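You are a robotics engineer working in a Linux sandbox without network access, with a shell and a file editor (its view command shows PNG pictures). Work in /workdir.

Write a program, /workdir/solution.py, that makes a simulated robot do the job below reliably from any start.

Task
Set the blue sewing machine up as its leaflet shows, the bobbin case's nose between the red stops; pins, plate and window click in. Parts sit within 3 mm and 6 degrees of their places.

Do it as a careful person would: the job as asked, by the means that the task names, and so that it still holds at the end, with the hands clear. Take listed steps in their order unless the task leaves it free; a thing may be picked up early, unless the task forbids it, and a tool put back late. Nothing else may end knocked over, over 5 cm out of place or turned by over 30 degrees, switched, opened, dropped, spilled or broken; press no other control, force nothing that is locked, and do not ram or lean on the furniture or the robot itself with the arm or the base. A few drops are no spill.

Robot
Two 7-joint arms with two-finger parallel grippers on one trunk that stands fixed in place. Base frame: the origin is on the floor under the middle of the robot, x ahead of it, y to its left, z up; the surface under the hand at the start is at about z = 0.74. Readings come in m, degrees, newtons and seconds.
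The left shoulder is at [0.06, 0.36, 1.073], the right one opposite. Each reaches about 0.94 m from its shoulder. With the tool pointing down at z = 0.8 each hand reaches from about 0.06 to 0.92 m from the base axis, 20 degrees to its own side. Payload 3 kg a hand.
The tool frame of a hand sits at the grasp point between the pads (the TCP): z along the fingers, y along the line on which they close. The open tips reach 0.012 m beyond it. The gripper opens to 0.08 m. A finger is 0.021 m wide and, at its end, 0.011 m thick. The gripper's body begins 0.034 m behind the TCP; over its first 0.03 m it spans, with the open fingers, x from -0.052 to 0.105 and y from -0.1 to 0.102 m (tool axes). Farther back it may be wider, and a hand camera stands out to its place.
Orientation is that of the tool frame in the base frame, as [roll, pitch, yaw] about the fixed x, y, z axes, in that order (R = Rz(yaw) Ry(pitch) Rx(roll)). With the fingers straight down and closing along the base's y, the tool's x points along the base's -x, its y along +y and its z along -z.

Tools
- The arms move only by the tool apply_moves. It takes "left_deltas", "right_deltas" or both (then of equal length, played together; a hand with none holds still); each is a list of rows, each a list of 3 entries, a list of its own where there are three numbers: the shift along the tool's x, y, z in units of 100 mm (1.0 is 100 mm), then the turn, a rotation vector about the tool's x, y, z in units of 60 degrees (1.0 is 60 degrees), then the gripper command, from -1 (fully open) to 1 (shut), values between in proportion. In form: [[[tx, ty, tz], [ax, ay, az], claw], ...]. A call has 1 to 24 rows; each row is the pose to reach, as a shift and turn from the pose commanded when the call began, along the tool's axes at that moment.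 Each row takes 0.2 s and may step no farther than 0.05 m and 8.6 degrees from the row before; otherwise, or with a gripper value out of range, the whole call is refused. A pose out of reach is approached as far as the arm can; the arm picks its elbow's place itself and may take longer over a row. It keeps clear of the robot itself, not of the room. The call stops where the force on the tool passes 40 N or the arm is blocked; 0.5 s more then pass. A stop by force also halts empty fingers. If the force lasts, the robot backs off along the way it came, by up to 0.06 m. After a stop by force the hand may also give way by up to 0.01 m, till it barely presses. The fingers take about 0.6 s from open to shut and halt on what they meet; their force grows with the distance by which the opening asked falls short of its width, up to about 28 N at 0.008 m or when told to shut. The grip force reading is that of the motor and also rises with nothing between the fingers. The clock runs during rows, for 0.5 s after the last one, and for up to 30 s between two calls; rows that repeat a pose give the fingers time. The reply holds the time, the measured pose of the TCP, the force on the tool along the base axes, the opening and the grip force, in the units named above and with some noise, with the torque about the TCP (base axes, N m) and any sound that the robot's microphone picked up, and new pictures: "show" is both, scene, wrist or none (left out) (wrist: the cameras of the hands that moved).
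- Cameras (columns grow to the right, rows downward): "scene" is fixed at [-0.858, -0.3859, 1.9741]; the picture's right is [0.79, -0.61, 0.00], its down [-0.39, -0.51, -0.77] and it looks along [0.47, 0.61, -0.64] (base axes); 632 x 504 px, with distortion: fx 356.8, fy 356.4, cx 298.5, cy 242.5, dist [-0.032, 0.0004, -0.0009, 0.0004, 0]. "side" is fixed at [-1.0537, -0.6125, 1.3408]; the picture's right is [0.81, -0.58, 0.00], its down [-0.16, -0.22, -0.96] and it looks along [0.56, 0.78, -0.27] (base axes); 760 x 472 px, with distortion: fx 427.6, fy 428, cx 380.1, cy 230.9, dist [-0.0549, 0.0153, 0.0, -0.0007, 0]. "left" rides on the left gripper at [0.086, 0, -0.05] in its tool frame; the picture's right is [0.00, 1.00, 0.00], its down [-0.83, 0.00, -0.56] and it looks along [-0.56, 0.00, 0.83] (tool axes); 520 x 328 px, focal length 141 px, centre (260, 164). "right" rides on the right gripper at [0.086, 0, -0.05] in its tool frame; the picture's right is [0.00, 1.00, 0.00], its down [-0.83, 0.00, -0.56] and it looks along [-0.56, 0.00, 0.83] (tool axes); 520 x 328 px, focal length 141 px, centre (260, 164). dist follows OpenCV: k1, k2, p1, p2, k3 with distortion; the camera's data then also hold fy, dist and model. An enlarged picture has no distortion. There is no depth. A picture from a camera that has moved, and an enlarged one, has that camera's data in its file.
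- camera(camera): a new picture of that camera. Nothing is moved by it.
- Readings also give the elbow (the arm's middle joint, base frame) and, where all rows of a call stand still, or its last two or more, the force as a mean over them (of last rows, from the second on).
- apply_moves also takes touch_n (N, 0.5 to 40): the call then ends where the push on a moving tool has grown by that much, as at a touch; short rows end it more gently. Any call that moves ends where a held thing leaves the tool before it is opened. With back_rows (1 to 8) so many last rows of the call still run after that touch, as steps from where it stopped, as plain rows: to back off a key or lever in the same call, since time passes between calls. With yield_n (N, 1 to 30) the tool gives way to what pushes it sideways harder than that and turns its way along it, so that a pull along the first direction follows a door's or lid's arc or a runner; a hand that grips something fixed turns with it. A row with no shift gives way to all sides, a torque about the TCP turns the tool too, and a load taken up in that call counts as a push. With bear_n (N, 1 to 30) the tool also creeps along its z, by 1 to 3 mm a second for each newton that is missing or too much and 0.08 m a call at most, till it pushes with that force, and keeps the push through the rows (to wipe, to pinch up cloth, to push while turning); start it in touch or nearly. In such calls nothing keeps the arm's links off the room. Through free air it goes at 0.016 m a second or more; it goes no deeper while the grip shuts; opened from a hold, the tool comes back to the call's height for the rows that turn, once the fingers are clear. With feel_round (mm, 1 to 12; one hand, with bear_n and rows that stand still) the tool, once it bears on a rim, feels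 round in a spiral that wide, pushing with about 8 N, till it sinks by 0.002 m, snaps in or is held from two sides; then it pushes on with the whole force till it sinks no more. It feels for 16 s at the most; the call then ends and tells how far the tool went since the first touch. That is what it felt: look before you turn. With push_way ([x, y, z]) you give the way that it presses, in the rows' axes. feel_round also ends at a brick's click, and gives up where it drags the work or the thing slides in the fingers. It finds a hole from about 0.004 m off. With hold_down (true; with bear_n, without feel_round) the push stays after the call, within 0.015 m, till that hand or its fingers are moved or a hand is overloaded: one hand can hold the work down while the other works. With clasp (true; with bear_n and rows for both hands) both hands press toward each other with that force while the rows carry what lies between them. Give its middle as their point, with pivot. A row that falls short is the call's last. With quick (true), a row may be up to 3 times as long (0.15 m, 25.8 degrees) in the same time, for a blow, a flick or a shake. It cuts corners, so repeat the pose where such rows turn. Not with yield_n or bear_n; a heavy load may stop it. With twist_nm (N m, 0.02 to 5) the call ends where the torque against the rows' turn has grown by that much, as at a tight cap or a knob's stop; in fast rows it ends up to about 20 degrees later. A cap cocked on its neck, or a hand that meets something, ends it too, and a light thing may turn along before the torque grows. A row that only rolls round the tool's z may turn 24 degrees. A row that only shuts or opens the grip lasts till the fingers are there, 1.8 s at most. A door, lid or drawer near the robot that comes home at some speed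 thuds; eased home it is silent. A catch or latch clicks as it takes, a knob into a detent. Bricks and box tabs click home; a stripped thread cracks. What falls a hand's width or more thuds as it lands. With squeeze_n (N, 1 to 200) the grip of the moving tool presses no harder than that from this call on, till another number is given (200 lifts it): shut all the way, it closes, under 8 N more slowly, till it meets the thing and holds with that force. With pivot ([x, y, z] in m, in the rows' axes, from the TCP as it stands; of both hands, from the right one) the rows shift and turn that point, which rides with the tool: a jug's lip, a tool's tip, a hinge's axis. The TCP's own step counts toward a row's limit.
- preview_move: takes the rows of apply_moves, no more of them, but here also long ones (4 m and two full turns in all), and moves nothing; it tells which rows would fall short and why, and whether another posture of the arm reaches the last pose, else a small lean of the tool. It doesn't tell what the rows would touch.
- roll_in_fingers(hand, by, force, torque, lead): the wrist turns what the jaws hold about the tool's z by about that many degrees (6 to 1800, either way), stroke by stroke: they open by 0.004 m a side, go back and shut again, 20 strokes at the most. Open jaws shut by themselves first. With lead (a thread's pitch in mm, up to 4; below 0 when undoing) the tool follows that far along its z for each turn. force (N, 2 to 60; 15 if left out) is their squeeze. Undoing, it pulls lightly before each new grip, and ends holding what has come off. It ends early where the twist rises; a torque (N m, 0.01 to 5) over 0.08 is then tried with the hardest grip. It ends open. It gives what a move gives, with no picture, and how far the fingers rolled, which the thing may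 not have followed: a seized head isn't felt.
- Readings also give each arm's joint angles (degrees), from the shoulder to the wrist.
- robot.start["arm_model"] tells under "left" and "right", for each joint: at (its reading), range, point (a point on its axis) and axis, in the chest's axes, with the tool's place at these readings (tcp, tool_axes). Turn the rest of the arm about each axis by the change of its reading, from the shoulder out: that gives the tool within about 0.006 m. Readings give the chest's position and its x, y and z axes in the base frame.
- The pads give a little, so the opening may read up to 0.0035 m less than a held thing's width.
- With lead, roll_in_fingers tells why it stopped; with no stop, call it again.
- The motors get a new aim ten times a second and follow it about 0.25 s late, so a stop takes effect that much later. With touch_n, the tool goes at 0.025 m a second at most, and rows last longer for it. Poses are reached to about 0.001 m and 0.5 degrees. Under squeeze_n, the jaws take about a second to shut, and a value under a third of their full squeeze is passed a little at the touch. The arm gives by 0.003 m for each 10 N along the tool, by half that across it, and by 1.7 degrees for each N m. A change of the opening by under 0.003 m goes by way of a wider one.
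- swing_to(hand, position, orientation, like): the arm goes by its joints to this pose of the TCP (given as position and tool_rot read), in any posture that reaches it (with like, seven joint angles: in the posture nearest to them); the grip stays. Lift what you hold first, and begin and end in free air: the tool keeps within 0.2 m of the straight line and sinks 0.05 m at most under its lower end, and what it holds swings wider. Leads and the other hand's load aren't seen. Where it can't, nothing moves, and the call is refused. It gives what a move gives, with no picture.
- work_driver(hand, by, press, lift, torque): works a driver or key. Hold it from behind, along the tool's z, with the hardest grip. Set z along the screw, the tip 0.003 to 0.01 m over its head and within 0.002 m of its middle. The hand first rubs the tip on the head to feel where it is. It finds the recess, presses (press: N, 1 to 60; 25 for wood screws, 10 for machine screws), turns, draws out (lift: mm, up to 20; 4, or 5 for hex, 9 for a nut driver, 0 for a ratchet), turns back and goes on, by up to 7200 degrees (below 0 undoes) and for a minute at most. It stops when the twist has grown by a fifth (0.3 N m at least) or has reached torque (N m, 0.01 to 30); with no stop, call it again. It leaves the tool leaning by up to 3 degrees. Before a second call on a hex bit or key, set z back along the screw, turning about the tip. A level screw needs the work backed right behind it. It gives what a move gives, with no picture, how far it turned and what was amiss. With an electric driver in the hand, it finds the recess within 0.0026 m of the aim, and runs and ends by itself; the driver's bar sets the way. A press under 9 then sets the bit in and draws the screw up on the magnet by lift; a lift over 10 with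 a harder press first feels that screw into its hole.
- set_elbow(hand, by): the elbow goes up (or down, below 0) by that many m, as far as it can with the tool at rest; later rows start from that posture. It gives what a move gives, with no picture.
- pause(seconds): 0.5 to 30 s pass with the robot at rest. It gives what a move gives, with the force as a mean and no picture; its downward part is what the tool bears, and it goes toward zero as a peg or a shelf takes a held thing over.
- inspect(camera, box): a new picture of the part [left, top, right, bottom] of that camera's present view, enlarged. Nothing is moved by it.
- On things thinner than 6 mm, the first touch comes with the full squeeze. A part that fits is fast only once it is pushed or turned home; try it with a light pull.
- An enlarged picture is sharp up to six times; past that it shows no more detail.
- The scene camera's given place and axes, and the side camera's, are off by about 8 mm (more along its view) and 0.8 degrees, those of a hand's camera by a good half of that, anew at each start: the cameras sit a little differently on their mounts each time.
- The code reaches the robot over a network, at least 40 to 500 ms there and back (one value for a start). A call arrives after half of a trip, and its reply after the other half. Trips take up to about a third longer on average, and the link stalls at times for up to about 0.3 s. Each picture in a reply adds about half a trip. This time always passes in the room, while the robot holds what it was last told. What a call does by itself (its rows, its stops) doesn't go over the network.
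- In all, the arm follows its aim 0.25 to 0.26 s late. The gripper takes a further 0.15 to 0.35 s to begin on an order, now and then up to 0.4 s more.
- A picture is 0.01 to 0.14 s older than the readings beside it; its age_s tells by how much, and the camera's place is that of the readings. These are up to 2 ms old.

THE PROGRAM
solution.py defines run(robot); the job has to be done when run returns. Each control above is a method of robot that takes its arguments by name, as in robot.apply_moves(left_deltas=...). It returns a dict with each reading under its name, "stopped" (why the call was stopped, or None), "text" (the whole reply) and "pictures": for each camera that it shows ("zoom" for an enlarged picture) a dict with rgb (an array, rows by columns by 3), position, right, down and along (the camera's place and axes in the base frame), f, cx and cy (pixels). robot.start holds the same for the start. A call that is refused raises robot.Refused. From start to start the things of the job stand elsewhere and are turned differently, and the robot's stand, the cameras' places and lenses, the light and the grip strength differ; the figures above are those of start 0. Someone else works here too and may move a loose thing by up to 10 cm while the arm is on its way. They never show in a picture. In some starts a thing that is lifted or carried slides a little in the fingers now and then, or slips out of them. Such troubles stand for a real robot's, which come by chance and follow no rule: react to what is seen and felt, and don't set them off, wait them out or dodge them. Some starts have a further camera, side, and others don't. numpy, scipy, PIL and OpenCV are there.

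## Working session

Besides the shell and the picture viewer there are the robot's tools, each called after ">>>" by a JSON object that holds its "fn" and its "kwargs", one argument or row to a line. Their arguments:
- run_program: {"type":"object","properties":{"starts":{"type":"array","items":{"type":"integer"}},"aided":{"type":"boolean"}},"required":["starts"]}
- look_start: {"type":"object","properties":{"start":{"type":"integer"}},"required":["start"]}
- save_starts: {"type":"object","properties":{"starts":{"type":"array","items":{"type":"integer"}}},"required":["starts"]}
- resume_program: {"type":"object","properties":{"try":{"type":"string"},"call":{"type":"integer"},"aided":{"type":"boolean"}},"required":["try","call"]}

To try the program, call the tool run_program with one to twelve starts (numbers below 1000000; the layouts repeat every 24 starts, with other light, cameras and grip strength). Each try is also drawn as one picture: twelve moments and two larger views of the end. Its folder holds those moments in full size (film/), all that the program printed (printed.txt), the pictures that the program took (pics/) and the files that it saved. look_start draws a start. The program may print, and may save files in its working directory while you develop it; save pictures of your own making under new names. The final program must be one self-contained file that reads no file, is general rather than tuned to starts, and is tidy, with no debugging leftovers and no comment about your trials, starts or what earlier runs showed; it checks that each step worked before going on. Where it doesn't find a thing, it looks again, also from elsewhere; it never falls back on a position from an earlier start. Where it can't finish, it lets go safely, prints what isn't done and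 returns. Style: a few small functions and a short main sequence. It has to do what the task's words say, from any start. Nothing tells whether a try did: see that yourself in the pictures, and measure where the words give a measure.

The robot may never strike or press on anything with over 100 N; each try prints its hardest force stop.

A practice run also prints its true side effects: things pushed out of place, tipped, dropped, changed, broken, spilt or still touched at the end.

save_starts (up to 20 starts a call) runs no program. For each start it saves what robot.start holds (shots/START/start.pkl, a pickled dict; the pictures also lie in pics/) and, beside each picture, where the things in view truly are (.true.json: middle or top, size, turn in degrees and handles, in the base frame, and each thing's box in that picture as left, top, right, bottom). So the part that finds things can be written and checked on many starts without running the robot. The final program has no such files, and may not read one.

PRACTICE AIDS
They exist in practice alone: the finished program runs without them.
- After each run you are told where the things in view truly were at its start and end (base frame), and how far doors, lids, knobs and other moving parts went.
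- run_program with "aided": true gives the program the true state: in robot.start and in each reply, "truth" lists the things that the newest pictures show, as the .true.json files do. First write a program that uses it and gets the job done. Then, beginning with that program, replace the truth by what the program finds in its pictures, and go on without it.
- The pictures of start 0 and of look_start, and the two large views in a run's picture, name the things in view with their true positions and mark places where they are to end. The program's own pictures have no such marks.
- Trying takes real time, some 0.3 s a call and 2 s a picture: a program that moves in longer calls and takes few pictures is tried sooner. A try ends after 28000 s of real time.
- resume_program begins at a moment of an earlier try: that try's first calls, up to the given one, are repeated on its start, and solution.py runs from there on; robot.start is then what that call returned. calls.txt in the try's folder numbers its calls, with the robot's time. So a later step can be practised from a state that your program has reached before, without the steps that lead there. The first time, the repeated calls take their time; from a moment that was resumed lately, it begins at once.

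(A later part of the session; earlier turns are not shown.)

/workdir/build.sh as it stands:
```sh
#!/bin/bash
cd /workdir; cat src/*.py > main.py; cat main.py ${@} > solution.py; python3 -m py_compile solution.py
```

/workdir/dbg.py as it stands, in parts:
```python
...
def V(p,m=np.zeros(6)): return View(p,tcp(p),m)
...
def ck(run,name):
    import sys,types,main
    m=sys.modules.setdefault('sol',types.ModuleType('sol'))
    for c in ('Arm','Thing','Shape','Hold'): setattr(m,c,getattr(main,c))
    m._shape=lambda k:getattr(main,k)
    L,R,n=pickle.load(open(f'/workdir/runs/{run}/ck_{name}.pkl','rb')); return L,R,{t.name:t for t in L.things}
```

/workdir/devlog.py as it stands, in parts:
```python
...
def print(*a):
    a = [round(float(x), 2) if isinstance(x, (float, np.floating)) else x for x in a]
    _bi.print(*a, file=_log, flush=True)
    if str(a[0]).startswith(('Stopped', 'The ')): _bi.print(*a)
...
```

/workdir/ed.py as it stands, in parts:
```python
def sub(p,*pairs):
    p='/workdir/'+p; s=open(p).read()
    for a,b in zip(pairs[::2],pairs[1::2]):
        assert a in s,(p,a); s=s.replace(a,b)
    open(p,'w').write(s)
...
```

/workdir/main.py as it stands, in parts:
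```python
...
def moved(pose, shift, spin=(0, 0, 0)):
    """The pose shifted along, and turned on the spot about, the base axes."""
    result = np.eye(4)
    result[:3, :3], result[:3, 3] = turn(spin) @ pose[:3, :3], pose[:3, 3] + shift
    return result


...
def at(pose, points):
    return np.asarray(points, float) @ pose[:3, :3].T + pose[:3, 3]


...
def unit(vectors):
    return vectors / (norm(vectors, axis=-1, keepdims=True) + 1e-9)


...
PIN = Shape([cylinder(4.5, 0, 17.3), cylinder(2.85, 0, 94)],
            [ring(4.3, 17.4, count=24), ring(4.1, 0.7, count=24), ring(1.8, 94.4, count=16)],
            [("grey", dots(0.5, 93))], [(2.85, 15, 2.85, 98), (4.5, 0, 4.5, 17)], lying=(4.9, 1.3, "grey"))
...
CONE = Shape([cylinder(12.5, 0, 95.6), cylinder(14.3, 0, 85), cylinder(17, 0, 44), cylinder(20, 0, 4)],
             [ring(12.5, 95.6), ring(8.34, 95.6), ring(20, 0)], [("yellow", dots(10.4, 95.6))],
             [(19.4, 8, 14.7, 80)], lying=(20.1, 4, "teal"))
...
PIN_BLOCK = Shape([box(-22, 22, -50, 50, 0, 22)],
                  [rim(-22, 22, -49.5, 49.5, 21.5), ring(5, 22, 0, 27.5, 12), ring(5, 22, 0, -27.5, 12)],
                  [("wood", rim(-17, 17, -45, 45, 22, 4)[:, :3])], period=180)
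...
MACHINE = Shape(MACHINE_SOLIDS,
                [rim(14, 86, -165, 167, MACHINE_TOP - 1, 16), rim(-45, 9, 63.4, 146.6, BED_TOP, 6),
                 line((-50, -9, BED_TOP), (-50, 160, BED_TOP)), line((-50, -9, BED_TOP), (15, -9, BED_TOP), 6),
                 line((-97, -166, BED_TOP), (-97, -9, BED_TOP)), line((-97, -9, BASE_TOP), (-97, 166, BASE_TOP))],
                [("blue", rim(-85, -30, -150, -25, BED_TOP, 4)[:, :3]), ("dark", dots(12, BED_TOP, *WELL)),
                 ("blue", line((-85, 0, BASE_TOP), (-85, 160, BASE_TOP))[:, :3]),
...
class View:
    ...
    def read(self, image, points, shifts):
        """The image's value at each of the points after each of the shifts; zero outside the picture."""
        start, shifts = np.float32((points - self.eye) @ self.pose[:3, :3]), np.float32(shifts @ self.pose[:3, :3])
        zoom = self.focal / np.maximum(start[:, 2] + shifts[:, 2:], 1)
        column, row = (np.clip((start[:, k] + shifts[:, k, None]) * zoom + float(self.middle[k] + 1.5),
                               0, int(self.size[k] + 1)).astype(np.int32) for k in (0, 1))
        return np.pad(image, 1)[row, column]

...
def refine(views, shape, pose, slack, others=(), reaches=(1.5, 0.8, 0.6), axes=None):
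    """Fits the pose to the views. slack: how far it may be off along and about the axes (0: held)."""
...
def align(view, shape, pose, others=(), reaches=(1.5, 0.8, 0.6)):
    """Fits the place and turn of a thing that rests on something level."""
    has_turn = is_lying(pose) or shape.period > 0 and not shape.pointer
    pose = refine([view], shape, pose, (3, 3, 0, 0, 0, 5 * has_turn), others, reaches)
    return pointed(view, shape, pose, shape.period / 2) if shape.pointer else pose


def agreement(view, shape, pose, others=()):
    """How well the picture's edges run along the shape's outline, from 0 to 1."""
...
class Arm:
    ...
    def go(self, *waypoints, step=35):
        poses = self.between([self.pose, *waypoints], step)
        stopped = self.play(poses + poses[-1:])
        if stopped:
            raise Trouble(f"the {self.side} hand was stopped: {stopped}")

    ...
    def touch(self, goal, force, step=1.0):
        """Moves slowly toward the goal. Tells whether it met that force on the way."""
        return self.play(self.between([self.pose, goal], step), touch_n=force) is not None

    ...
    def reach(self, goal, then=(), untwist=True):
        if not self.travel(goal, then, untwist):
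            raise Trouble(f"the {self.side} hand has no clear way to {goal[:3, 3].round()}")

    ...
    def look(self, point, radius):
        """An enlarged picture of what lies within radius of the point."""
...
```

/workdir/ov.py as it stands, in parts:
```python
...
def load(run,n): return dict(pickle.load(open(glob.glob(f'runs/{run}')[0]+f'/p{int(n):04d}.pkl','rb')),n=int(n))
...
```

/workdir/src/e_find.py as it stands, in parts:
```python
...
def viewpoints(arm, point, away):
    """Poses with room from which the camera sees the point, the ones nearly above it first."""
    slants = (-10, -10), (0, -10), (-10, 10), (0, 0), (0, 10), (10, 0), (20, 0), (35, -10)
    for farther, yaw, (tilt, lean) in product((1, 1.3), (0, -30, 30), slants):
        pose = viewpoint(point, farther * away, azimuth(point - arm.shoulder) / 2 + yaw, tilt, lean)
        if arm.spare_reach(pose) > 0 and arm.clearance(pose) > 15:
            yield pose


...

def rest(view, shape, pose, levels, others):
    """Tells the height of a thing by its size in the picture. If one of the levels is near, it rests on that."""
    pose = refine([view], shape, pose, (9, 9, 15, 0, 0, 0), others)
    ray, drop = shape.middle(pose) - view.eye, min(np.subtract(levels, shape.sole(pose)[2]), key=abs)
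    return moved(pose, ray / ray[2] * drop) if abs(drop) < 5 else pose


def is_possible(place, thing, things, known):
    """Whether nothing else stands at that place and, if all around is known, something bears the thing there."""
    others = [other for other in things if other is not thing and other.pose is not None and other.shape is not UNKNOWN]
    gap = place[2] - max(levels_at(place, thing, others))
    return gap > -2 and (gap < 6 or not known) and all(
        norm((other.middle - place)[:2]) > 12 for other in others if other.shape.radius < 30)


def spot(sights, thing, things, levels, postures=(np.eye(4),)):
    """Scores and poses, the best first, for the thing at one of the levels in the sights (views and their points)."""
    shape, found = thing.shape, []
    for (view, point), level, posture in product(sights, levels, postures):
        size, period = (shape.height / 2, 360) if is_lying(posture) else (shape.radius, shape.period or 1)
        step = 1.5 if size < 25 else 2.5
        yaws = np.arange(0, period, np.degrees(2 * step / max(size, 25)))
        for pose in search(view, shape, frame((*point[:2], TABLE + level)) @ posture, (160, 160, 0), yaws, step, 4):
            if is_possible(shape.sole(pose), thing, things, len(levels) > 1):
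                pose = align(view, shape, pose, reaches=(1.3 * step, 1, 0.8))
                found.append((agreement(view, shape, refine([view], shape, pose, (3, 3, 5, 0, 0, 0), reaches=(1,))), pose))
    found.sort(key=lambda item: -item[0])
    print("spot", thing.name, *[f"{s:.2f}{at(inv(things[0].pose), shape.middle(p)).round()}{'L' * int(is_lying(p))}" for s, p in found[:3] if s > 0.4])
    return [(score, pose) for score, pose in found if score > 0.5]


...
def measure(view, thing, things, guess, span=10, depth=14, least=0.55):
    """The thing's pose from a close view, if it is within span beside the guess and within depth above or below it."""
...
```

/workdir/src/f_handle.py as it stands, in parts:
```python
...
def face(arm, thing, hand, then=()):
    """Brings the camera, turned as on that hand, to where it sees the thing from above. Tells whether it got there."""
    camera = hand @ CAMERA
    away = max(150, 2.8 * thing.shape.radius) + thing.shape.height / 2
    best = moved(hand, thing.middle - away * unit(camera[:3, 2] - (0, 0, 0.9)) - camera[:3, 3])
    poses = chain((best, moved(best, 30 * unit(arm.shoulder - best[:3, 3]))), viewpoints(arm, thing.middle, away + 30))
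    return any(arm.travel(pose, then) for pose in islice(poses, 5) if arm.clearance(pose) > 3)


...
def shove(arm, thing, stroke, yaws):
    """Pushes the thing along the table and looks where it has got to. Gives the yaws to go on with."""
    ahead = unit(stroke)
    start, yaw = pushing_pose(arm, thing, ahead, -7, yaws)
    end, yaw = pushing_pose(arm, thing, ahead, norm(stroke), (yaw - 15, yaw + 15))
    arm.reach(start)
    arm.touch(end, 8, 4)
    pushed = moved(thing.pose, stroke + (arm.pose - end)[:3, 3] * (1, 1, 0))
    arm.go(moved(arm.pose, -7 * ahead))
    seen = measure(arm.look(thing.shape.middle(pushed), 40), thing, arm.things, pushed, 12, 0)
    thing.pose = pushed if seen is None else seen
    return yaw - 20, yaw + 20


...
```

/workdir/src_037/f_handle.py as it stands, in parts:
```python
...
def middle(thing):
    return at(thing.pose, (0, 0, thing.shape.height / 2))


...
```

```bash
cd /workdir && cat reg.py | head -30; python3 - <<'P'
from ed import *
sub('src/f_handle.py','''    poses = chain((best, moved(best, 30 * unit(arm.shoulder - best[:3, 3]))), viewpoints(arm, thing.middle, away + 30))
''','''    poses = (best, moved(best, 30 * unit(arm.shoulder - best[:3, 3]))) if camera[2, 2] < -0.25 else ()
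    poses = chain(poses, viewpoints(arm, thing.middle, away + 30))
''','''    arm.reach(start)
    arm.touch(end, 8, 4)
    pushed = moved(thing.pose, stroke + (arm.pose - end)[:3, 3] * (1, 1, 0))
    arm.go(moved(arm.pose, -7 * ahead))
    seen = measure(arm.look(thing.shape.middle(pushed), 40), thing, arm.things, pushed, 12, 0)
    thing.pose = pushed if seen is None else seen
''','''    arm.reach(start)
    arm.touch(end, 8, 4)
    pushed = moved(thing.pose, stroke + (arm.pose - end)[:3, 3] * (1, 1, 0))
    arm.go(moved(arm.pose, -7 * ahead))
    seen = measure(arm.look(thing.shape.middle(pushed), 40), thing, arm.things, pushed, 12, 0)
    thing.pose = pushed if seen is None else seen
''')
sub('src/e_find.py','product((1, 1.3), (0, -30, 30), slants)','product((1, 1.3, 1.7), (0, -30, 30), slants)',
'''    others = [other for other in things
              if other.shape in (PIN, PIN_BLOCK, CONE) and other is not thing and other.pose is not None]
''','''    others = screens(thing, things)
''','''def rest(view,''','''def screens(thing, things):
    """The other things that are apt to hide a part of the thing."""
    return [other for other in things
            if other.shape in (MACHINE, PIN, PIN_BLOCK, CONE) and other is not thing and other.pose is not None]


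def rest(view,''','''                pose = align(view, shape, pose, reaches=(1.3 * step, 1, 0.8))
                found.append((agreement(view, shape, refine([view], shape, pose, (3, 3, 5, 0, 0, 0), reaches=(1,))), pose))
''','''                pose = align(view, shape, pose, others, (1.3 * step, 1, 0.8))
                best = refine([view], shape, pose, (3, 3, 5, 0, 0, 0), others, (1,))
                found.append((agreement(view, shape, best, others), pose))
''','''    shape, found = thing.shape, []''','''    shape, others, found = thing.shape, screens(thing, things), []''')
P
./build.sh; cat > t52.py <<'P'
from ov import *
import time
def things_of(run,p):
    L,R,T=ck(run,'end')
    for n,P in p['things'].items():
        if n in T: T[n].pose=P
    return L.things,T
main.print=lambda *a:print(*a,end=' | ')
for run,ns in (('046_start66',(68,)),('046_start60',(65,))):
    for n in ns:
        p=load(run,n); v=V(p,p['mount']); th,T=things_of(run,p); T['spool'].pose=None
        r=spot([(v,at(T['machine'].pose,(170,90,0)))],T['spool'],th,[0]); measure(v,T['spool'],th,r[0][1]); print()
run='046_start54'
import re
for m in re.finditer(r'\[(\d+)\] pic\n  measure (\D+?) (\[.*|9 9.*)',open(f'runs/{run}/log.txt').read()):
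    if m[2] in('bobbin case','right felt','cone','spool holder','left pin','spool'):
        p=load(run,m[1]); th,T=things_of(run,p); t=T[m[2]]
        if t.pose is not None: print(m[3],'->',end=''); measure(V(p,p['mount']),t,th,t.pose,10,0 if t.shape is PIN else 14); print()
P
python3 t52.py
```

```text
"reg.py runs... : redo the close measurements, show those that differ from the log or score low"
from ov import *
import re,sys,main
from multiprocessing import Pool
sc=[]; main.print=lambda *a: sc.append(a[-1])
SH['pin block']=PIN_BLOCK
def one(job):
    run,n,name,old=job; p=load(run,n); P=p['things'][name]
    if P is None: return None
    v=V(p,p['mount']); things=[Thing(k,SH.get(k,{'machine':MACHINE,'tray':TRAY,'leaflet':LEAFLET}.get(k)),q) for k,q in p['things'].items()]
    t=[t for t in things if t.name==name][0]
    B=measure(v,t,things,P,10,0 if 'pin' in name else 14)
    return run,n,name,old,None if B is None else np.r_[(B-P)[:3,3],heading(inv(P)@B),sc[-1]]
jobs=[(d.split('/')[1],int(m[1]),m[2],np.array([float(x) for x in re.findall(r'-?\d+\.?\d*',m[3])])) for a in sys.argv[1:] for d in sorted(glob.glob(f'runs/{a}*')) for m in re.finditer(r'\[(\d+)\] pic\n  measure ([a-z ]+) (\[.*)',open(d+'/log.txt').read())]
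with Pool(2) as P: R=[r for r in P.map(one,jobs) if r]
low={}
for run,n,name,old,new in R:
    low.setdefault(name.replace('left ','').replace('right ',''),[]).append(0 if new is None else new[4])
    if new is None or norm(new[:3]-old[:3])>0.7 or abs(new[3]-old[3])>2.1: print(run,n,name,old,new)
for k,v in low.items(): print(k,len(v),np.sort(v)[:4],np.median(v))
spot spool | Traceback (most recent call last):
  File "/workdir/t52.py", line 12, in <module>
    r=spot([(v,at(T['machine'].pose,(170,90,0)))],T['spool'],th,[0]); measure(v,T['spool'],th,r[0][1]); print()
                                                                                              ~^^^
IndexError: list index out of range
```

```bash
cd /workdir && wc -l src/*.py && cat src/a_geo.py src/b_shapes.py src/c_vision.py
```

```text
  123 src/a_geo.py
  192 src/b_shapes.py
  211 src/c_vision.py
  228 src/d_arm.py
  222 src/e_find.py
  397 src/f_handle.py
  103 src/g_steps.py
   81 src/h_main.py
 1557 total
"""Sets the blue sewing machine up as its leaflet shows.

Lengths are in mm and angles in degrees; poses are 4 x 4 matrices in the base frame.
The left hand fits the parts of the bed, the right hand those of the top. Everything is found by
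matching the outlines of the things' shapes to pictures from the hand cameras.
"""
from dataclasses import dataclass, field, replace
from functools import cached_property
from itertools import chain, islice, product

import cv2
import numpy as np
from numpy.linalg import inv, norm
from scipy.ndimage import map_coordinates
from scipy.optimize import differential_evolution, least_squares
from scipy.spatial.transform import Rotation


class Trouble(Exception):
    """A step did not work."""


# ---------------------------------------------------------------- poses and solids

def turn(vector):
    return cv2.Rodrigues(np.radians(np.array(vector, float)))[0]


def frame(xyz=(0, 0, 0), yaw=0, pitch=0, roll=0):
    pose = np.eye(4)
    pose[:3, :3] = turn((0, 0, yaw)) @ turn((0, pitch, 0)) @ turn((roll, 0, 0))
    pose[:3, 3] = xyz
    return pose


def turn_vector(pose):
    return Rotation.from_matrix(pose[:3, :3]).as_rotvec(degrees=True)


def tool(xyz, yaw=0, tilt=0):
    """Pose of a hand whose fingers point down, tipped forward by tilt and then turned by yaw."""
    return frame(xyz, yaw, -tilt) @ np.diag([-1.0, 1.0, -1.0, 1.0])


def moved(pose, shift, spin=(0, 0, 0)):
    """The pose shifted along, and turned on the spot about, the base axes."""
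    result = np.eye(4)
    result[:3, :3], result[:3, 3] = turn(spin) @ pose[:3, :3], pose[:3, 3] + shift
    return result


def raised(pose, height):
    return moved(pose, (0, 0, height))


def at(pose, points):
    return np.asarray(points, float) @ pose[:3, :3].T + pose[:3, 3]


def heading(pose):
    return np.degrees(np.arctan2(pose[1, 0], pose[0, 0]))


def azimuth(vector):
    return np.degrees(np.arctan2(vector[1], vector[0]))


def is_lying(pose):
    return abs(pose[2, 2]) < 0.5


def unit(vectors):
    return vectors / (norm(vectors, axis=-1, keepdims=True) + 1e-9)


def box(x0, x1, y0, y1, z0, z1):
    """A solid is its middle, its half sizes and whether it is round."""
    return (x0 + x1) / 2, (y0 + y1) / 2, (z0 + z1) / 2, (x1 - x0) / 2, (y1 - y0) / 2, (z1 - z0) / 2, 0


def cylinder(r, z0, z1, x=0, y=0):
    return x, y, (z0 + z1) / 2, r, r, (z1 - z0) / 2, 1


def distance(solids, points):
    """Signed distance of each point from the nearest of the solids."""
    nearest = np.full(points.shape[:-1], np.inf)
    for *middle, a, b, c, is_round in solids:
        x, y, z = np.moveaxis(abs(points - middle), -1, 0)
        gaps = np.array([np.hypot(x, y) - a, z - c] if is_round else [x - a, y - b, z - c])
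        nearest = np.minimum(nearest, norm(np.maximum(gaps, 0), axis=0) + np.minimum(gaps.max(0), 0))
    return nearest


def skin(solids, spacing=13):
    """Points spread over the surfaces of the solids."""
    points = [np.empty((0, 3))]
    for *middle, a, b, c, is_round in solids:
        grid = np.array(list(product(*(np.linspace(-1, 1, int(2 * h / spacing) + 2) for h in (a, b, c)))))
        grid = grid[abs(grid).max(1) == 1]
        if is_round:
            grid[:, :2] = unit(grid[:, :2]) * abs(grid[:, :2]).max(1, keepdims=True)
        points.append(middle + grid * (a, b, c))
    return np.vstack(points)


def ring(r, z, x=0, y=0, count=40):
    """An edge is rows of a point and the edge's direction there."""
    angle = np.arange(count) * 2 * np.pi / count
    cos, sin, zero = np.cos(angle), np.sin(angle), np.zeros(count)
    return np.c_[x + r * cos, y + r * sin, z + zero, -sin, cos, zero]


def line(start, end, count=12):
    way = np.subtract(end, start)
    return np.c_[start + np.linspace(0.12, 0.88, count)[:, None] * way, np.tile(unit(way), (count, 1))]


def rim(x0, x1, y0, y1, z, count=12):
    corners = [(x0, y0, z), (x1, y0, z), (x1, y1, z), (x0, y1, z)]
    return np.vstack([line(corners[i - 1], corners[i], count) for i in range(4)])


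# ---------------------------------------------------------------- the things' shapes

@dataclass(eq=False)
class Shape:
    """A thing in its own axes, with the origin under its middle."""
    solids: list
    edges: list = field(default_factory=list)     # edges that show from above
    colours: list = field(default_factory=list)   # (colour, points that have it)
    flanks: list = field(default_factory=list)    # round walls: (radius, height, radius, height)
    period: int = 0                               # the turn after which it looks the same; 0 if round
    level: float = 0                              # how high above the table it is laid out
    pointer: object = None                        # rates a turn by a picture, where the outline tells it poorly
    lying: tuple = ()                             # fallen over: its axis' height at the foot, its slope, its colour

    @property
    def height(self):
        return max(solid[2] + solid[5] for solid in self.solids)

    @property
    def radius(self):
        return max(max(abs(x) + a, abs(y) + b) for x, y, _, a, b, _, _ in self.solids)

    @cached_property
    def points(self):
        return skin(self.solids)

    @property
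    def postures(self):
        """The ways it can rest on a level surface, as poses."""
        fallen = self.lying and [frame((-self.height / 2, 0, self.lying[0]), pitch=90 + self.lying[1])]
        return [np.eye(4), *fallen]

    def middle(self, pose):
        return at(pose, (0, 0, self.height / 2))

    def sole(self, pose):
        """The point of the surface under it."""
        return np.r_[self.middle(pose)[:2], pose[2, 3] - (self.lying[0] if is_lying(pose) else 0)]

    def turned(self, pose, yaw):
        """The pose turned about the vertical through the middle."""
        return frame(self.middle(pose), yaw) @ frame(-self.middle(pose)) @ pose

    def colours_at(self, pose):
        axis = line((0, 0, 0), (0, 0, self.height), 8)[:, :3]
        return [(self.lying[2], axis)] if self.lying and is_lying(pose) else self.colours

    @cached_property
    def slender_points(self):
        """Points on the parts that could pass between the points of another shape."""
        return skin([solid for solid in self.solids if max(solid[3:5]) < 8], 6)


def dots(r, z, x=0, y=0):
    return ring(r, z, x, y, 8)[:, :3]


def bobbin_shape(filling):
    return Shape([cylinder(10.2, 0, 11.7)],
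                 [ring(10.15, 11.6), ring(8.6, 11.6, count=20), ring(4.8, 11.6, count=12), ring(3, 11.5, count=12)],
                 [("grey", dots(9.5, 11.7)), (filling, ring(6.8, 11.2, count=17)[:, :3])], lying=(10.2, 0, filling))


def red_nose(view, pose):
    """How well the red mark on the bobbin case's nose lies along the pose's x axis."""
    r, g, _ = view.patch(pose, np.arange(18, 25), np.arange(-2.4, 2.5, 0.2), 11.5)
    return (r - g).mean()


def rib_lines(view, pose):
    """How sharply the faint edges of the window's rib run along the pose's y axis."""
    return (np.diff(view.patch(pose, np.arange(-8, 8, 0.4), np.arange(-9, 10), 6).mean(2)) ** 2).sum()


TABLE, TRAY_LEVEL = 740, 13
TABLE_EDGE = -200     # from the machine's middle
HOOK = Shape([cylinder(21, 0, 11)], [ring(20.95, 10.7), ring(15.3, 10.4), ring(20.8, 0.2)],
             [("grey", dots(18, 11)), ("grey", dots(5, 3))], [(21, 3, 21, 10)])
CASE = Shape([cylinder(15, 0, 11.5), box(14, 26, -3, 3, 7, 11.5)],
             [ring(14.93, 11.5)[2:-1], ring(10.85, 11.5), ring(14.8, 0.3)],
             [("dark", dots(13, 11.5)), ("red", dots(1, 11.5, 21))], [(15, 3, 15, 11)], 360, pointer=red_nose)
WOUND_BOBBIN, BARE_BOBBIN = bobbin_shape("teal"), bobbin_shape("grey")
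PLATE = Shape([box(-26.5, 26.5, -41, 41, 0, 5)],
              [ring(17.66, 4.9), ring(13.85, 2.4), rim(-26.5, 26.5, -41, 41, 4.8)],
              [("grey", dots(22, 5)), ("grey", dots(5, 5, 0, 32)), ("grey", dots(5, 5, 0, -32))],
              period=180, level=TRAY_LEVEL)
WINDOW = Shape([cylinder(17, 0, 2.5), box(-3, 3, -11, 11, 0, 10)],
               [ring(16.93, 2.4), ring(16.93, 0.2)], [("blue", dots(13, 2.5))],
               period=180, level=TRAY_LEVEL, pointer=rib_lines)
ATTACHMENT = Shape([box(-21, 21, -78, 78, 0, 52)], [rim(-21.15, 21.15, -77.9, 77.9, 52, 20)],
                   [("blue", rim(-15, 15, -70, 70, 52, 4)[:, :3])], period=180)
PIN = Shape([cylinder(4.5, 0, 17.3), cylinder(2.85, 0, 94)],
            [ring(4.3, 17.4, count=24), ring(4.1, 0.7, count=24), ring(1.8, 94.4, count=16)],
            [("grey", dots(0.5, 93))], [(2.85, 15, 2.85, 98), (4.5, 0, 4.5, 17)], lying=(4.9, 1.3, "grey"))
FELT = Shape([cylinder(23, 0, 4)], [ring(22.98, 3.8), ring(22.98, 1), ring(3.72, 3.8, count=24)],
             [("red", dots(19, 4)), ("red", dots(8, 4))], level=TRAY_LEVEL)
SPOOL = Shape([cylinder(14.5, 53.4, 56.2), cylinder(13.4, 0, 56), cylinder(14.5, 0.6, 3)],
              [ring(14.53, 56.2), ring(3.44, 56.2, count=20), ring(14.53, 53.4), ring(14.53, 0.6)],
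              [("light", dots(9, 56.2))], [(13.4, 5, 13.4, 50)], lying=(14.5, 0, "yellow"))
CONE = Shape([cylinder(12.5, 0, 95.6), cylinder(14.3, 0, 85), cylinder(17, 0, 44), cylinder(20, 0, 4)],
             [ring(12.5, 95.6), ring(8.34, 95.6), ring(20, 0)], [("yellow", dots(10.4, 95.6))],
             [(19.4, 8, 14.7, 80)], lying=(20.1, 4, "teal"))
HOLDER = Shape([cylinder(16.6, 0, 3.5), cylinder(7.5, 0, 13)],
               [ring(16.65, 3.5), ring(7.52, 13, count=24), ring(3.84, 13, count=12)],
               [("dark", dots(14, 3.5)), ("dark", dots(5.5, 13))])
TRAY = Shape([box(-35, 35, -160, 160, 0, 8)])
PIN_BLOCK = Shape([box(-22, 22, -50, 50, 0, 22)],
                  [rim(-22, 22, -49.5, 49.5, 21.5), ring(5, 22, 0, 27.5, 12), ring(5, 22, 0, -27.5, 12)],
                  [("wood", rim(-17, 17, -45, 45, 22, 4)[:, :3])], period=180)

# The machine's x axis points to its back and its y axis to its needle end.
WELL, PEGS, WINDER = (-18, 105), (-72.5, 75.3), (39.2, -128)
LEFT_HOLE, RIGHT_HOLE = (52, 20), (52, -60)
BASE_TOP, WELL_FLOOR, LEDGE, BED_TOP, MACHINE_TOP = 18.3, 47.4, 67.3, 72, 240
MACHINE_SOLIDS = [
    box(-97, 97, -166, 166, 0, BASE_TOP), box(-97, 97, -166, -9, 0, BED_TOP),              # base
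    box(-50, -45, -9, 160, 0, BED_TOP), box(9, 75, -9, 160, 0, BED_TOP),                   # bed around the well
    box(-50, 9, -9, 63.4, 0, BED_TOP), box(-50, 9, 146.6, 160, 0, BED_TOP),
    box(-50, 9, 60, 67, 0, LEDGE), box(-50, 9, 143, 150, 0, LEDGE),
    box(15, 85, -162, -45, 0, 230), box(15, 85, 78, 163, 125, 230),                        # pillar, head
    box(14, 86, -165, 167, 190, MACHINE_TOP), box(16, 50, 94, 114, 70, 125),               # arm, needle
    box(-12, 15, -140, -84, 107, 163), box(10, 90, -190, -160, 145, 225),                  # dial, handwheel
    box(4, 15, 102, 108, 195, 215), cylinder(6, 230, 254, 45, 105),                        # thread guides
    cylinder(3, 230, 258, *WINDER), cylinder(5, 230, 253, 38, -147)]                       # winder, its stop
MACHINE = Shape(MACHINE_SOLIDS,
                [rim(14, 86, -165, 167, MACHINE_TOP - 1, 16), rim(-45, 9, 63.4, 146.6, BED_TOP, 6),
                 line((-50, -9, BED_TOP), (-50, 160, BED_TOP)), line((-50, -9, BED_TOP), (15, -9, BED_TOP), 6),
                 line((-97, -166, BED_TOP), (-97, -9, BED_TOP)), line((-97, -9, BASE_TOP), (-97, 166, BASE_TOP))],
                [("blue", rim(-85, -30, -150, -25, BED_TOP, 4)[:, :3]), ("dark", dots(12, BED_TOP, *WELL)),
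                 ("blue", line((-85, 0, BASE_TOP), (-85, 160, BASE_TOP))[:, :3]),
                 ("light", rim(-40, 0, 5, 50, BED_TOP, 3)[:, :3])], period=360)
MACHINE_HOLES = Shape(MACHINE_SOLIDS, [ring(4.79, MACHINE_TOP, *LEFT_HOLE), ring(4.79, MACHINE_TOP, *RIGHT_HOLE)],
                      period=360)
UNKNOWN = Shape([box(-200, 280, 170, 650, 0, 102)])     # where parts may stand before they have been seen
LEAFLET = Shape([box(280, 380, 210, 590, 0, 270)])

BODY = [box(-32, 32, -102, 102, -125, -34), cylinder(44, -170, -112),
        box(-39, -33, -70, 70, -84, -38), box(-46, -40, -45, 45, -84, -42), box(-52, -47, -22, 22, -84, -44),
        box(72, 108, -22, 22, -86, -50), box(25, 80, -8, 8, -98, -72)]


def fingers(opening):
    """Points on the two tapering fingers."""
    return np.array([(x, side * (opening / 2 + share * min(26, 18.3 - 0.32 * z)), z) for x, side, share, z
                     in product((-10.5, 0, 10.5), (-1, 1), (0, 0.5, 1), (12, 7, 2, -4, -14, -24, -34))])


@dataclass
class Hold:
    """How a thing is held. A way to do so is a yaw, a tilt and an offset of the hand."""
    width: float
    height: float                 # of the fingers' lowest corner above the thing's bottom
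    tilts: tuple                  # the best first; below 0 the camera is on the upper side
    yaws: tuple = tuple(range(0, 360, 15))
    offsets: tuple = ((0, 0, 0),)     # of the tips: beyond and beside the thing's middle, and above that height
    gap: float = 5                # between each open finger and the thing
    edge: float = 6               # how far toward the tips' lower edge a tilted hand holds it
    roll: float = 0               # how far the line on which the fingers close is from level

    def grip(self, yaw, tilt, offset=(0, 0, 0)):
        """The thing's pose in the tool's axes."""
        edge = self.edge * np.clip(tilt / 24, -1, 1)
        height = self.height + (10.5 - abs(edge)) * abs(np.sin(np.radians(tilt)))
        place = (offset[0] if tilt >= 0 else -offset[0], offset[1], offset[2] + height)
        return inv(frame(yaw=yaw) @ frame(place, roll=self.roll) @ tool(0, 0, tilt) @ frame((-edge, 0, -12)))

    def slanted(self, top, yaws, tilt, roll):
        """A hold near the thing's top: one finger tip is on its wall, the other pad on its upper edge."""
        sin, cos = abs(np.sin(np.radians(roll))), np.cos(np.radians(roll))
        depth = (min(top - self.height, 14) + self.width * sin) / cos
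        width = self.width * cos + depth * sin
        shift = 4 * (tilt / 90) ** 2, np.sign(roll) * (width * cos - self.width) / 2, 0
        return replace(self, width=width, height=top - depth + width * sin / 2, tilts=(tilt,), yaws=yaws, roll=roll,
                       offsets=(tuple(np.add(self.offsets[0], shift)),))


@dataclass(eq=False)
class Thing:
    name: str
    shape: Shape
    pose: np.ndarray = None       # None while its place is not known
    seat: np.ndarray = None       # the pose in which it is to end
    misses: int = 0               # how often the fingers failed to get it

    @property
    def middle(self):
        return self.shape.middle(self.pose)

    def distance(self, points):
        return distance(self.shape.solids, at(inv(self.pose), points))


# ---------------------------------------------------------------- vision

CAMERA = frame((86, 0, -50), 90, 0, -34.25)     # in the tool's axes


class View:
    """A picture from a hand at that pose. mount is the camera's shift and turn from its stated place."""

    def __init__(self, picture, hand, mount):
        self.hand = hand
        self.focal, self.middle = picture["f"], np.array([picture["cx"], picture["cy"]]) - 0.5
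        self.rgb = cv2.GaussianBlur(picture["rgb"].astype(np.float32), (0, 0), 0.8)
        self.size = np.array(self.rgb.shape[1::-1])
        self.remount(mount)

    def remount(self, mount):
        self.pose = self.hand @ CAMERA @ moved(np.eye(4), mount[:3], mount[3:])
        self.eye = self.pose[:3, 3]

    def project(self, points):
        seen = (points - self.eye) @ self.pose[:3, :3]
        return self.middle + self.focal * seen[..., :2] / np.maximum(seen[..., 2:], 1)

    def scale(self, point):
        """Pixels per mm at a point."""
        return self.focal / max((point - self.eye) @ self.pose[:3, 2], 20)

    def inside(self, pixels):
        return ((pixels > 2) & (pixels < self.size - 3)).all(-1)

    def read(self, image, points, shifts):
        """The image's value at each of the points after each of the shifts; zero outside the picture."""
        start, shifts = np.float32((points - self.eye) @ self.pose[:3, :3]), np.float32(shifts @ self.pose[:3, :3])
        zoom = self.focal / np.maximum(start[:, 2] + shifts[:, 2:], 1)
        column, row = (np.clip((start[:, k] + shifts[:, k, None]) * zoom + float(self.middle[k] + 1.5),
                               0, int(self.size[k] + 1)).astype(np.int32) for k in (0, 1))
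        return np.pad(image, 1)[row, column]

    def patch(self, pose, xs, ys, z):
        """The logarithms of red, green and blue on a level grid in the pose's axes."""
        pixels = self.project(at(pose, [[(x, y, z) for y in ys] for x in xs]))
        return self.shades(pixels)

    def shades(self, pixels):
        rows_columns = [pixels[..., 1], pixels[..., 0]]
        return np.log([12 + map_coordinates(self.rgb[..., k], rows_columns, order=1, mode="nearest") for k in range(3)])

    def normals(self, points, directions):
        along = unit(self.project(points + 0.1 * directions) - self.project(points))
        return along[..., ::-1] * (1, -1)

    @cached_property
    def colours(self):
        """Masks of the pixels of each colour, taking the greyest part of the picture for white balance."""
        logs = np.log(self.rgb + 6)
        sample = logs[::4, ::4].reshape(-1, 3)
        grey = sample[(np.ptp(sample, axis=1) < 0.25) & (sample[:, 1] > 3.7)]
        r, g, b = np.moveaxis(logs - (np.median(grey, 0) if len(grey) > 50 else 4.7), -1, 0)
        plain = (abs(r - g) < 0.2) & (abs(b - g) < 0.2)
        return {"red": r - g > 0.6, "teal": g - r > 0.2, "yellow": g - b > 0.6, "blue": b - r > 0.17,
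                "wood": (r - g > 0.15) & (r - g < 0.6) & (g - b > 0.2), "dark": (g < -0.35) & (r - g < 0.4),
                "grey": plain & (g > -0.75), "light": plain & (g > -0.25)}

    def grain(self, blur):
        """Direction of the edges as a complex image of doubled angles, near 1 in size on any clear edge."""
        logs = cv2.GaussianBlur(np.log(self.rgb + 12), (0, 0), 0.6 * blur)
        slope = ((cv2.Sobel(logs, -1, 1, 0) + 1j * cv2.Sobel(logs, -1, 0, 1)) ** 2).sum(2)
        return slope / (abs(slope) + 12 * np.median(abs(slope)) + 1e-6)

    def edges_near(self, points, directions, reach):
        """The strongest edge within reach of each point: its pixel, its normal and whether there is one."""
        pixels, normals = self.project(points), self.normals(points, directions)
        span = max(2.0, reach * self.scale(points.mean(0)))
        steps = np.arange(-span - 1, span + 1.01, 0.5)
        across = pixels[:, None] + steps[:, None] * normals[:, None]
        strip = across + np.multiply.outer((-1.5, 0, 1.5), normals[:, None, ::-1] * (1, -1))
        shades = self.shades(strip).mean(1)
        slope = norm(shades[..., 2:] - shades[..., :-2], axis=0)
        peak = np.clip(slope.argmax(1), 1, slope.shape[1] - 2)
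        before, top, after = (slope[np.arange(len(points)), peak + k] for k in (-1, 0, 1))
        offset = steps[peak + 1] + 0.25 * np.clip((before - after) / (before - 2 * top + after - 1e-9), -2, 2)
        found = (top > 0.03) & (top >= before) & (top >= after) & self.inside(pixels)
        return pixels + offset[:, None] * normals, normals, found


def unhidden(points, eye, things):
    """Which of the points no thing hides from the eye."""
    rays = points[:, None] + np.geomspace(1.5, 200, 30)[:, None] * unit(eye - points)[:, None]
    rays = np.where((norm(rays - points[:, None], axis=2) < norm(eye - points, axis=1)[:, None])[..., None], rays, eye)
    return np.all([thing.distance(rays).min(1) > -0.4 for thing in things], axis=0)


def outline(view, shape, pose, others=()):
    """The edges of a shape at that pose that the view shows, in the shape's own axes."""
    x, y, z = at(inv(pose), view.eye)
    edges = list(shape.edges)
    for (r0, z0, r1, z1), side in product(shape.flanks, (-1, 1)):
        angle = np.arctan2(y, x) + side * np.arccos(min(1, r0 / np.hypot(x, y)))
        out = np.array([np.cos(angle), np.sin(angle)])
        length = (z1 - z0) * max(0, np.hypot(x, y) - r0) / norm((x, y, z - (z0 + z1) / 2))
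        edges.append(line((*r0 * out, z0), (*r1 * out, z1), int(min(length / 1.2, 30))))
    edges = np.vstack(edges)
    return edges[unhidden(at(pose, edges[:, :3]), view.eye, [Thing("", shape, pose), *others])]


def search(view, shape, centre, spans, yaws=(0,), step=1.5, count=3, others=(), axes=np.eye(4)):
    """The best few poses for the shape on a grid of shifts (spans, along the axes) and turns from centre."""
    grid = np.stack(np.meshgrid(*(np.arange(-(s // step), s // step + 1) * step for s in spans)), -1)
    grid = grid.reshape(-1, 3) @ axes[:3, :3].T
    grain = view.grain(max(1.0, 0.6 * step * view.scale(centre[:3, 3])))
    masks = [(view.colours[name], points) for name, points in shape.colours_at(centre)]
    found = np.empty((0, 5))
    for yaw in yaws:
        pose, shifts, tint = shape.turned(centre, yaw), grid, np.ones(len(grid))
        for mask, points in masks:
            tint = tint * np.minimum(1, 3 * view.read(mask, at(pose, points), shifts).mean(1))
            shifts, tint = shifts[tint > 0.5], tint[tint > 0.5]
        if len(shifts):
            pose, shifts = moved(pose, np.median(shifts, 0)), shifts - np.median(shifts, 0)
            edges = outline(view, shape, pose, others)
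            for some, keep in ((edges[::5], 3000), (edges, 300)) if len(edges) else ():
                points = at(pose, some[:, :3])
                normals = view.normals(points, some[:, 3:] @ pose[:3, :3].T) @ (1, -1j)
                score = (view.read(grain, points, shifts) @ normals ** 2).real * tint / len(some)
                best = np.argsort(-score)[:keep]
                shifts, tint, score = shifts[best], tint[best], score[best]
            if len(edges):
                found = np.r_[found, np.c_[score, shape.middle(pose) + shifts, np.full(len(score), yaw)]]
    poses = []
    while len(found) and len(poses) < count:
        _, *place, yaw = found[found[:, 0].argmax()]
        poses.append(moved(shape.turned(centre, yaw), place - shape.middle(centre)))
        found = found[norm(found[:, 1:4] - place, axis=1) > 4 * step]
    return poses


def match(view, shape, pose, reach, others=()):
    """Ties the shape's outline to the picture's edges. Gives the misfit in mm as a function of the pose."""
    edges = outline(view, shape, pose, others)
    edges = edges[view.inside(view.project(at(pose, edges[:, :3])))]
    if len(edges) < 10:
        return lambda trial: np.full(10, 9.0)
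    points = at(pose, edges[:, :3])
    pixels, normals, found = view.edges_near(points, edges[:, 3:] @ pose[:3, :3].T, reach)
    scale = view.scale(points.mean(0))
    return lambda trial: np.where(found, ((view.project(at(trial, edges[:, :3])) - pixels) * normals).sum(1) / scale, 9)


def refine(views, shape, pose, slack, others=(), reaches=(1.5, 0.8, 0.6), axes=None):
    """Fits the pose to the views. slack: how far it may be off along and about the axes (0: held)."""
    axes = frame(shape.middle(pose)) if axes is None else axes
    within = inv(axes) @ pose

    def varied(change):
        change = change * slack
        return axes @ moved(np.eye(4), change[:3], change[3:]) @ within

    change = np.zeros(6)
    for reach in reaches:
        misfits = [match(view, shape, varied(change), reach, others) for view in views]
        change = least_squares(lambda c: np.concatenate([m(varied(c)) for m in misfits] + [0.3 * c]), change,
                               loss="cauchy", f_scale=0.2, max_nfev=25).x
    return varied(change)


def pointed(view, shape, pose, span):
    """The pose turned by up to span, to where the shape's pointer shows."""
    for span, step in ((span, 3), (3, 0.5)):
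        turns = [pose @ frame(yaw=yaw) for yaw in np.arange(-span, span, step)]
        pose = max(turns, key=lambda turned: shape.pointer(view, turned))
    return pose


def align(view, shape, pose, others=(), reaches=(1.5, 0.8, 0.6)):
    """Fits the place and turn of a thing that rests on something level."""
    has_turn = is_lying(pose) or shape.period > 0 and not shape.pointer
    pose = refine([view], shape, pose, (3, 3, 0, 0, 0, 5 * has_turn), others, reaches)
    return pointed(view, shape, pose, shape.period / 2) if shape.pointer else pose


def agreement(view, shape, pose, others=()):
    """How well the picture's edges run along the shape's outline, from 0 to 1."""
    edges = outline(view, shape, pose, others)
    points = at(pose, edges[:, :3])
    normals = view.normals(points, edges[:, 3:] @ pose[:3, :3].T) @ (1, -1j)
    grain = view.grain(max(1.0, 0.4 * view.scale(pose[:3, 3])))
    return (view.read(grain, points, np.zeros((1, 3)))[0] @ normals ** 2).real / max(len(edges), 15)


def fit_mount(views, shape, pose, span):
    """The camera mount and the shape's pose (known within span) that best explain all views, and how many do."""
    matches = []
    for view in views:
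        for guess in search(view, shape, pose, (span, span, 0), (-2, -1, 0, 1, 2) if shape.period else (0,), count=1):
            guess = refine([view], shape, guess, (9, 9, 9, 0, 0, 3))
            if agreement(view, shape, guess) > 0.65:
                matches.append((view, match(view, shape, guess, 0.6)))

    def misfit(x):
        for view in views:
            view.remount(x[:6])
        return np.concatenate([m(moved(pose, (*x[6:8], 0), (0, 0, x[8]))) for _, m in matches]
                              + [x[:6] / (8, 8, 8, 1, 1, 1)])

    x = np.zeros(9)
    for scale in (2, 0.2):
        x = least_squares(misfit, x, loss="cauchy", f_scale=scale).x
    print("  mount", len(matches), "of", len(views), np.median(abs(misfit(x))))
    return x[:6], moved(pose, (*x[6:8], 0), (0, 0, x[8])), len(matches)
```

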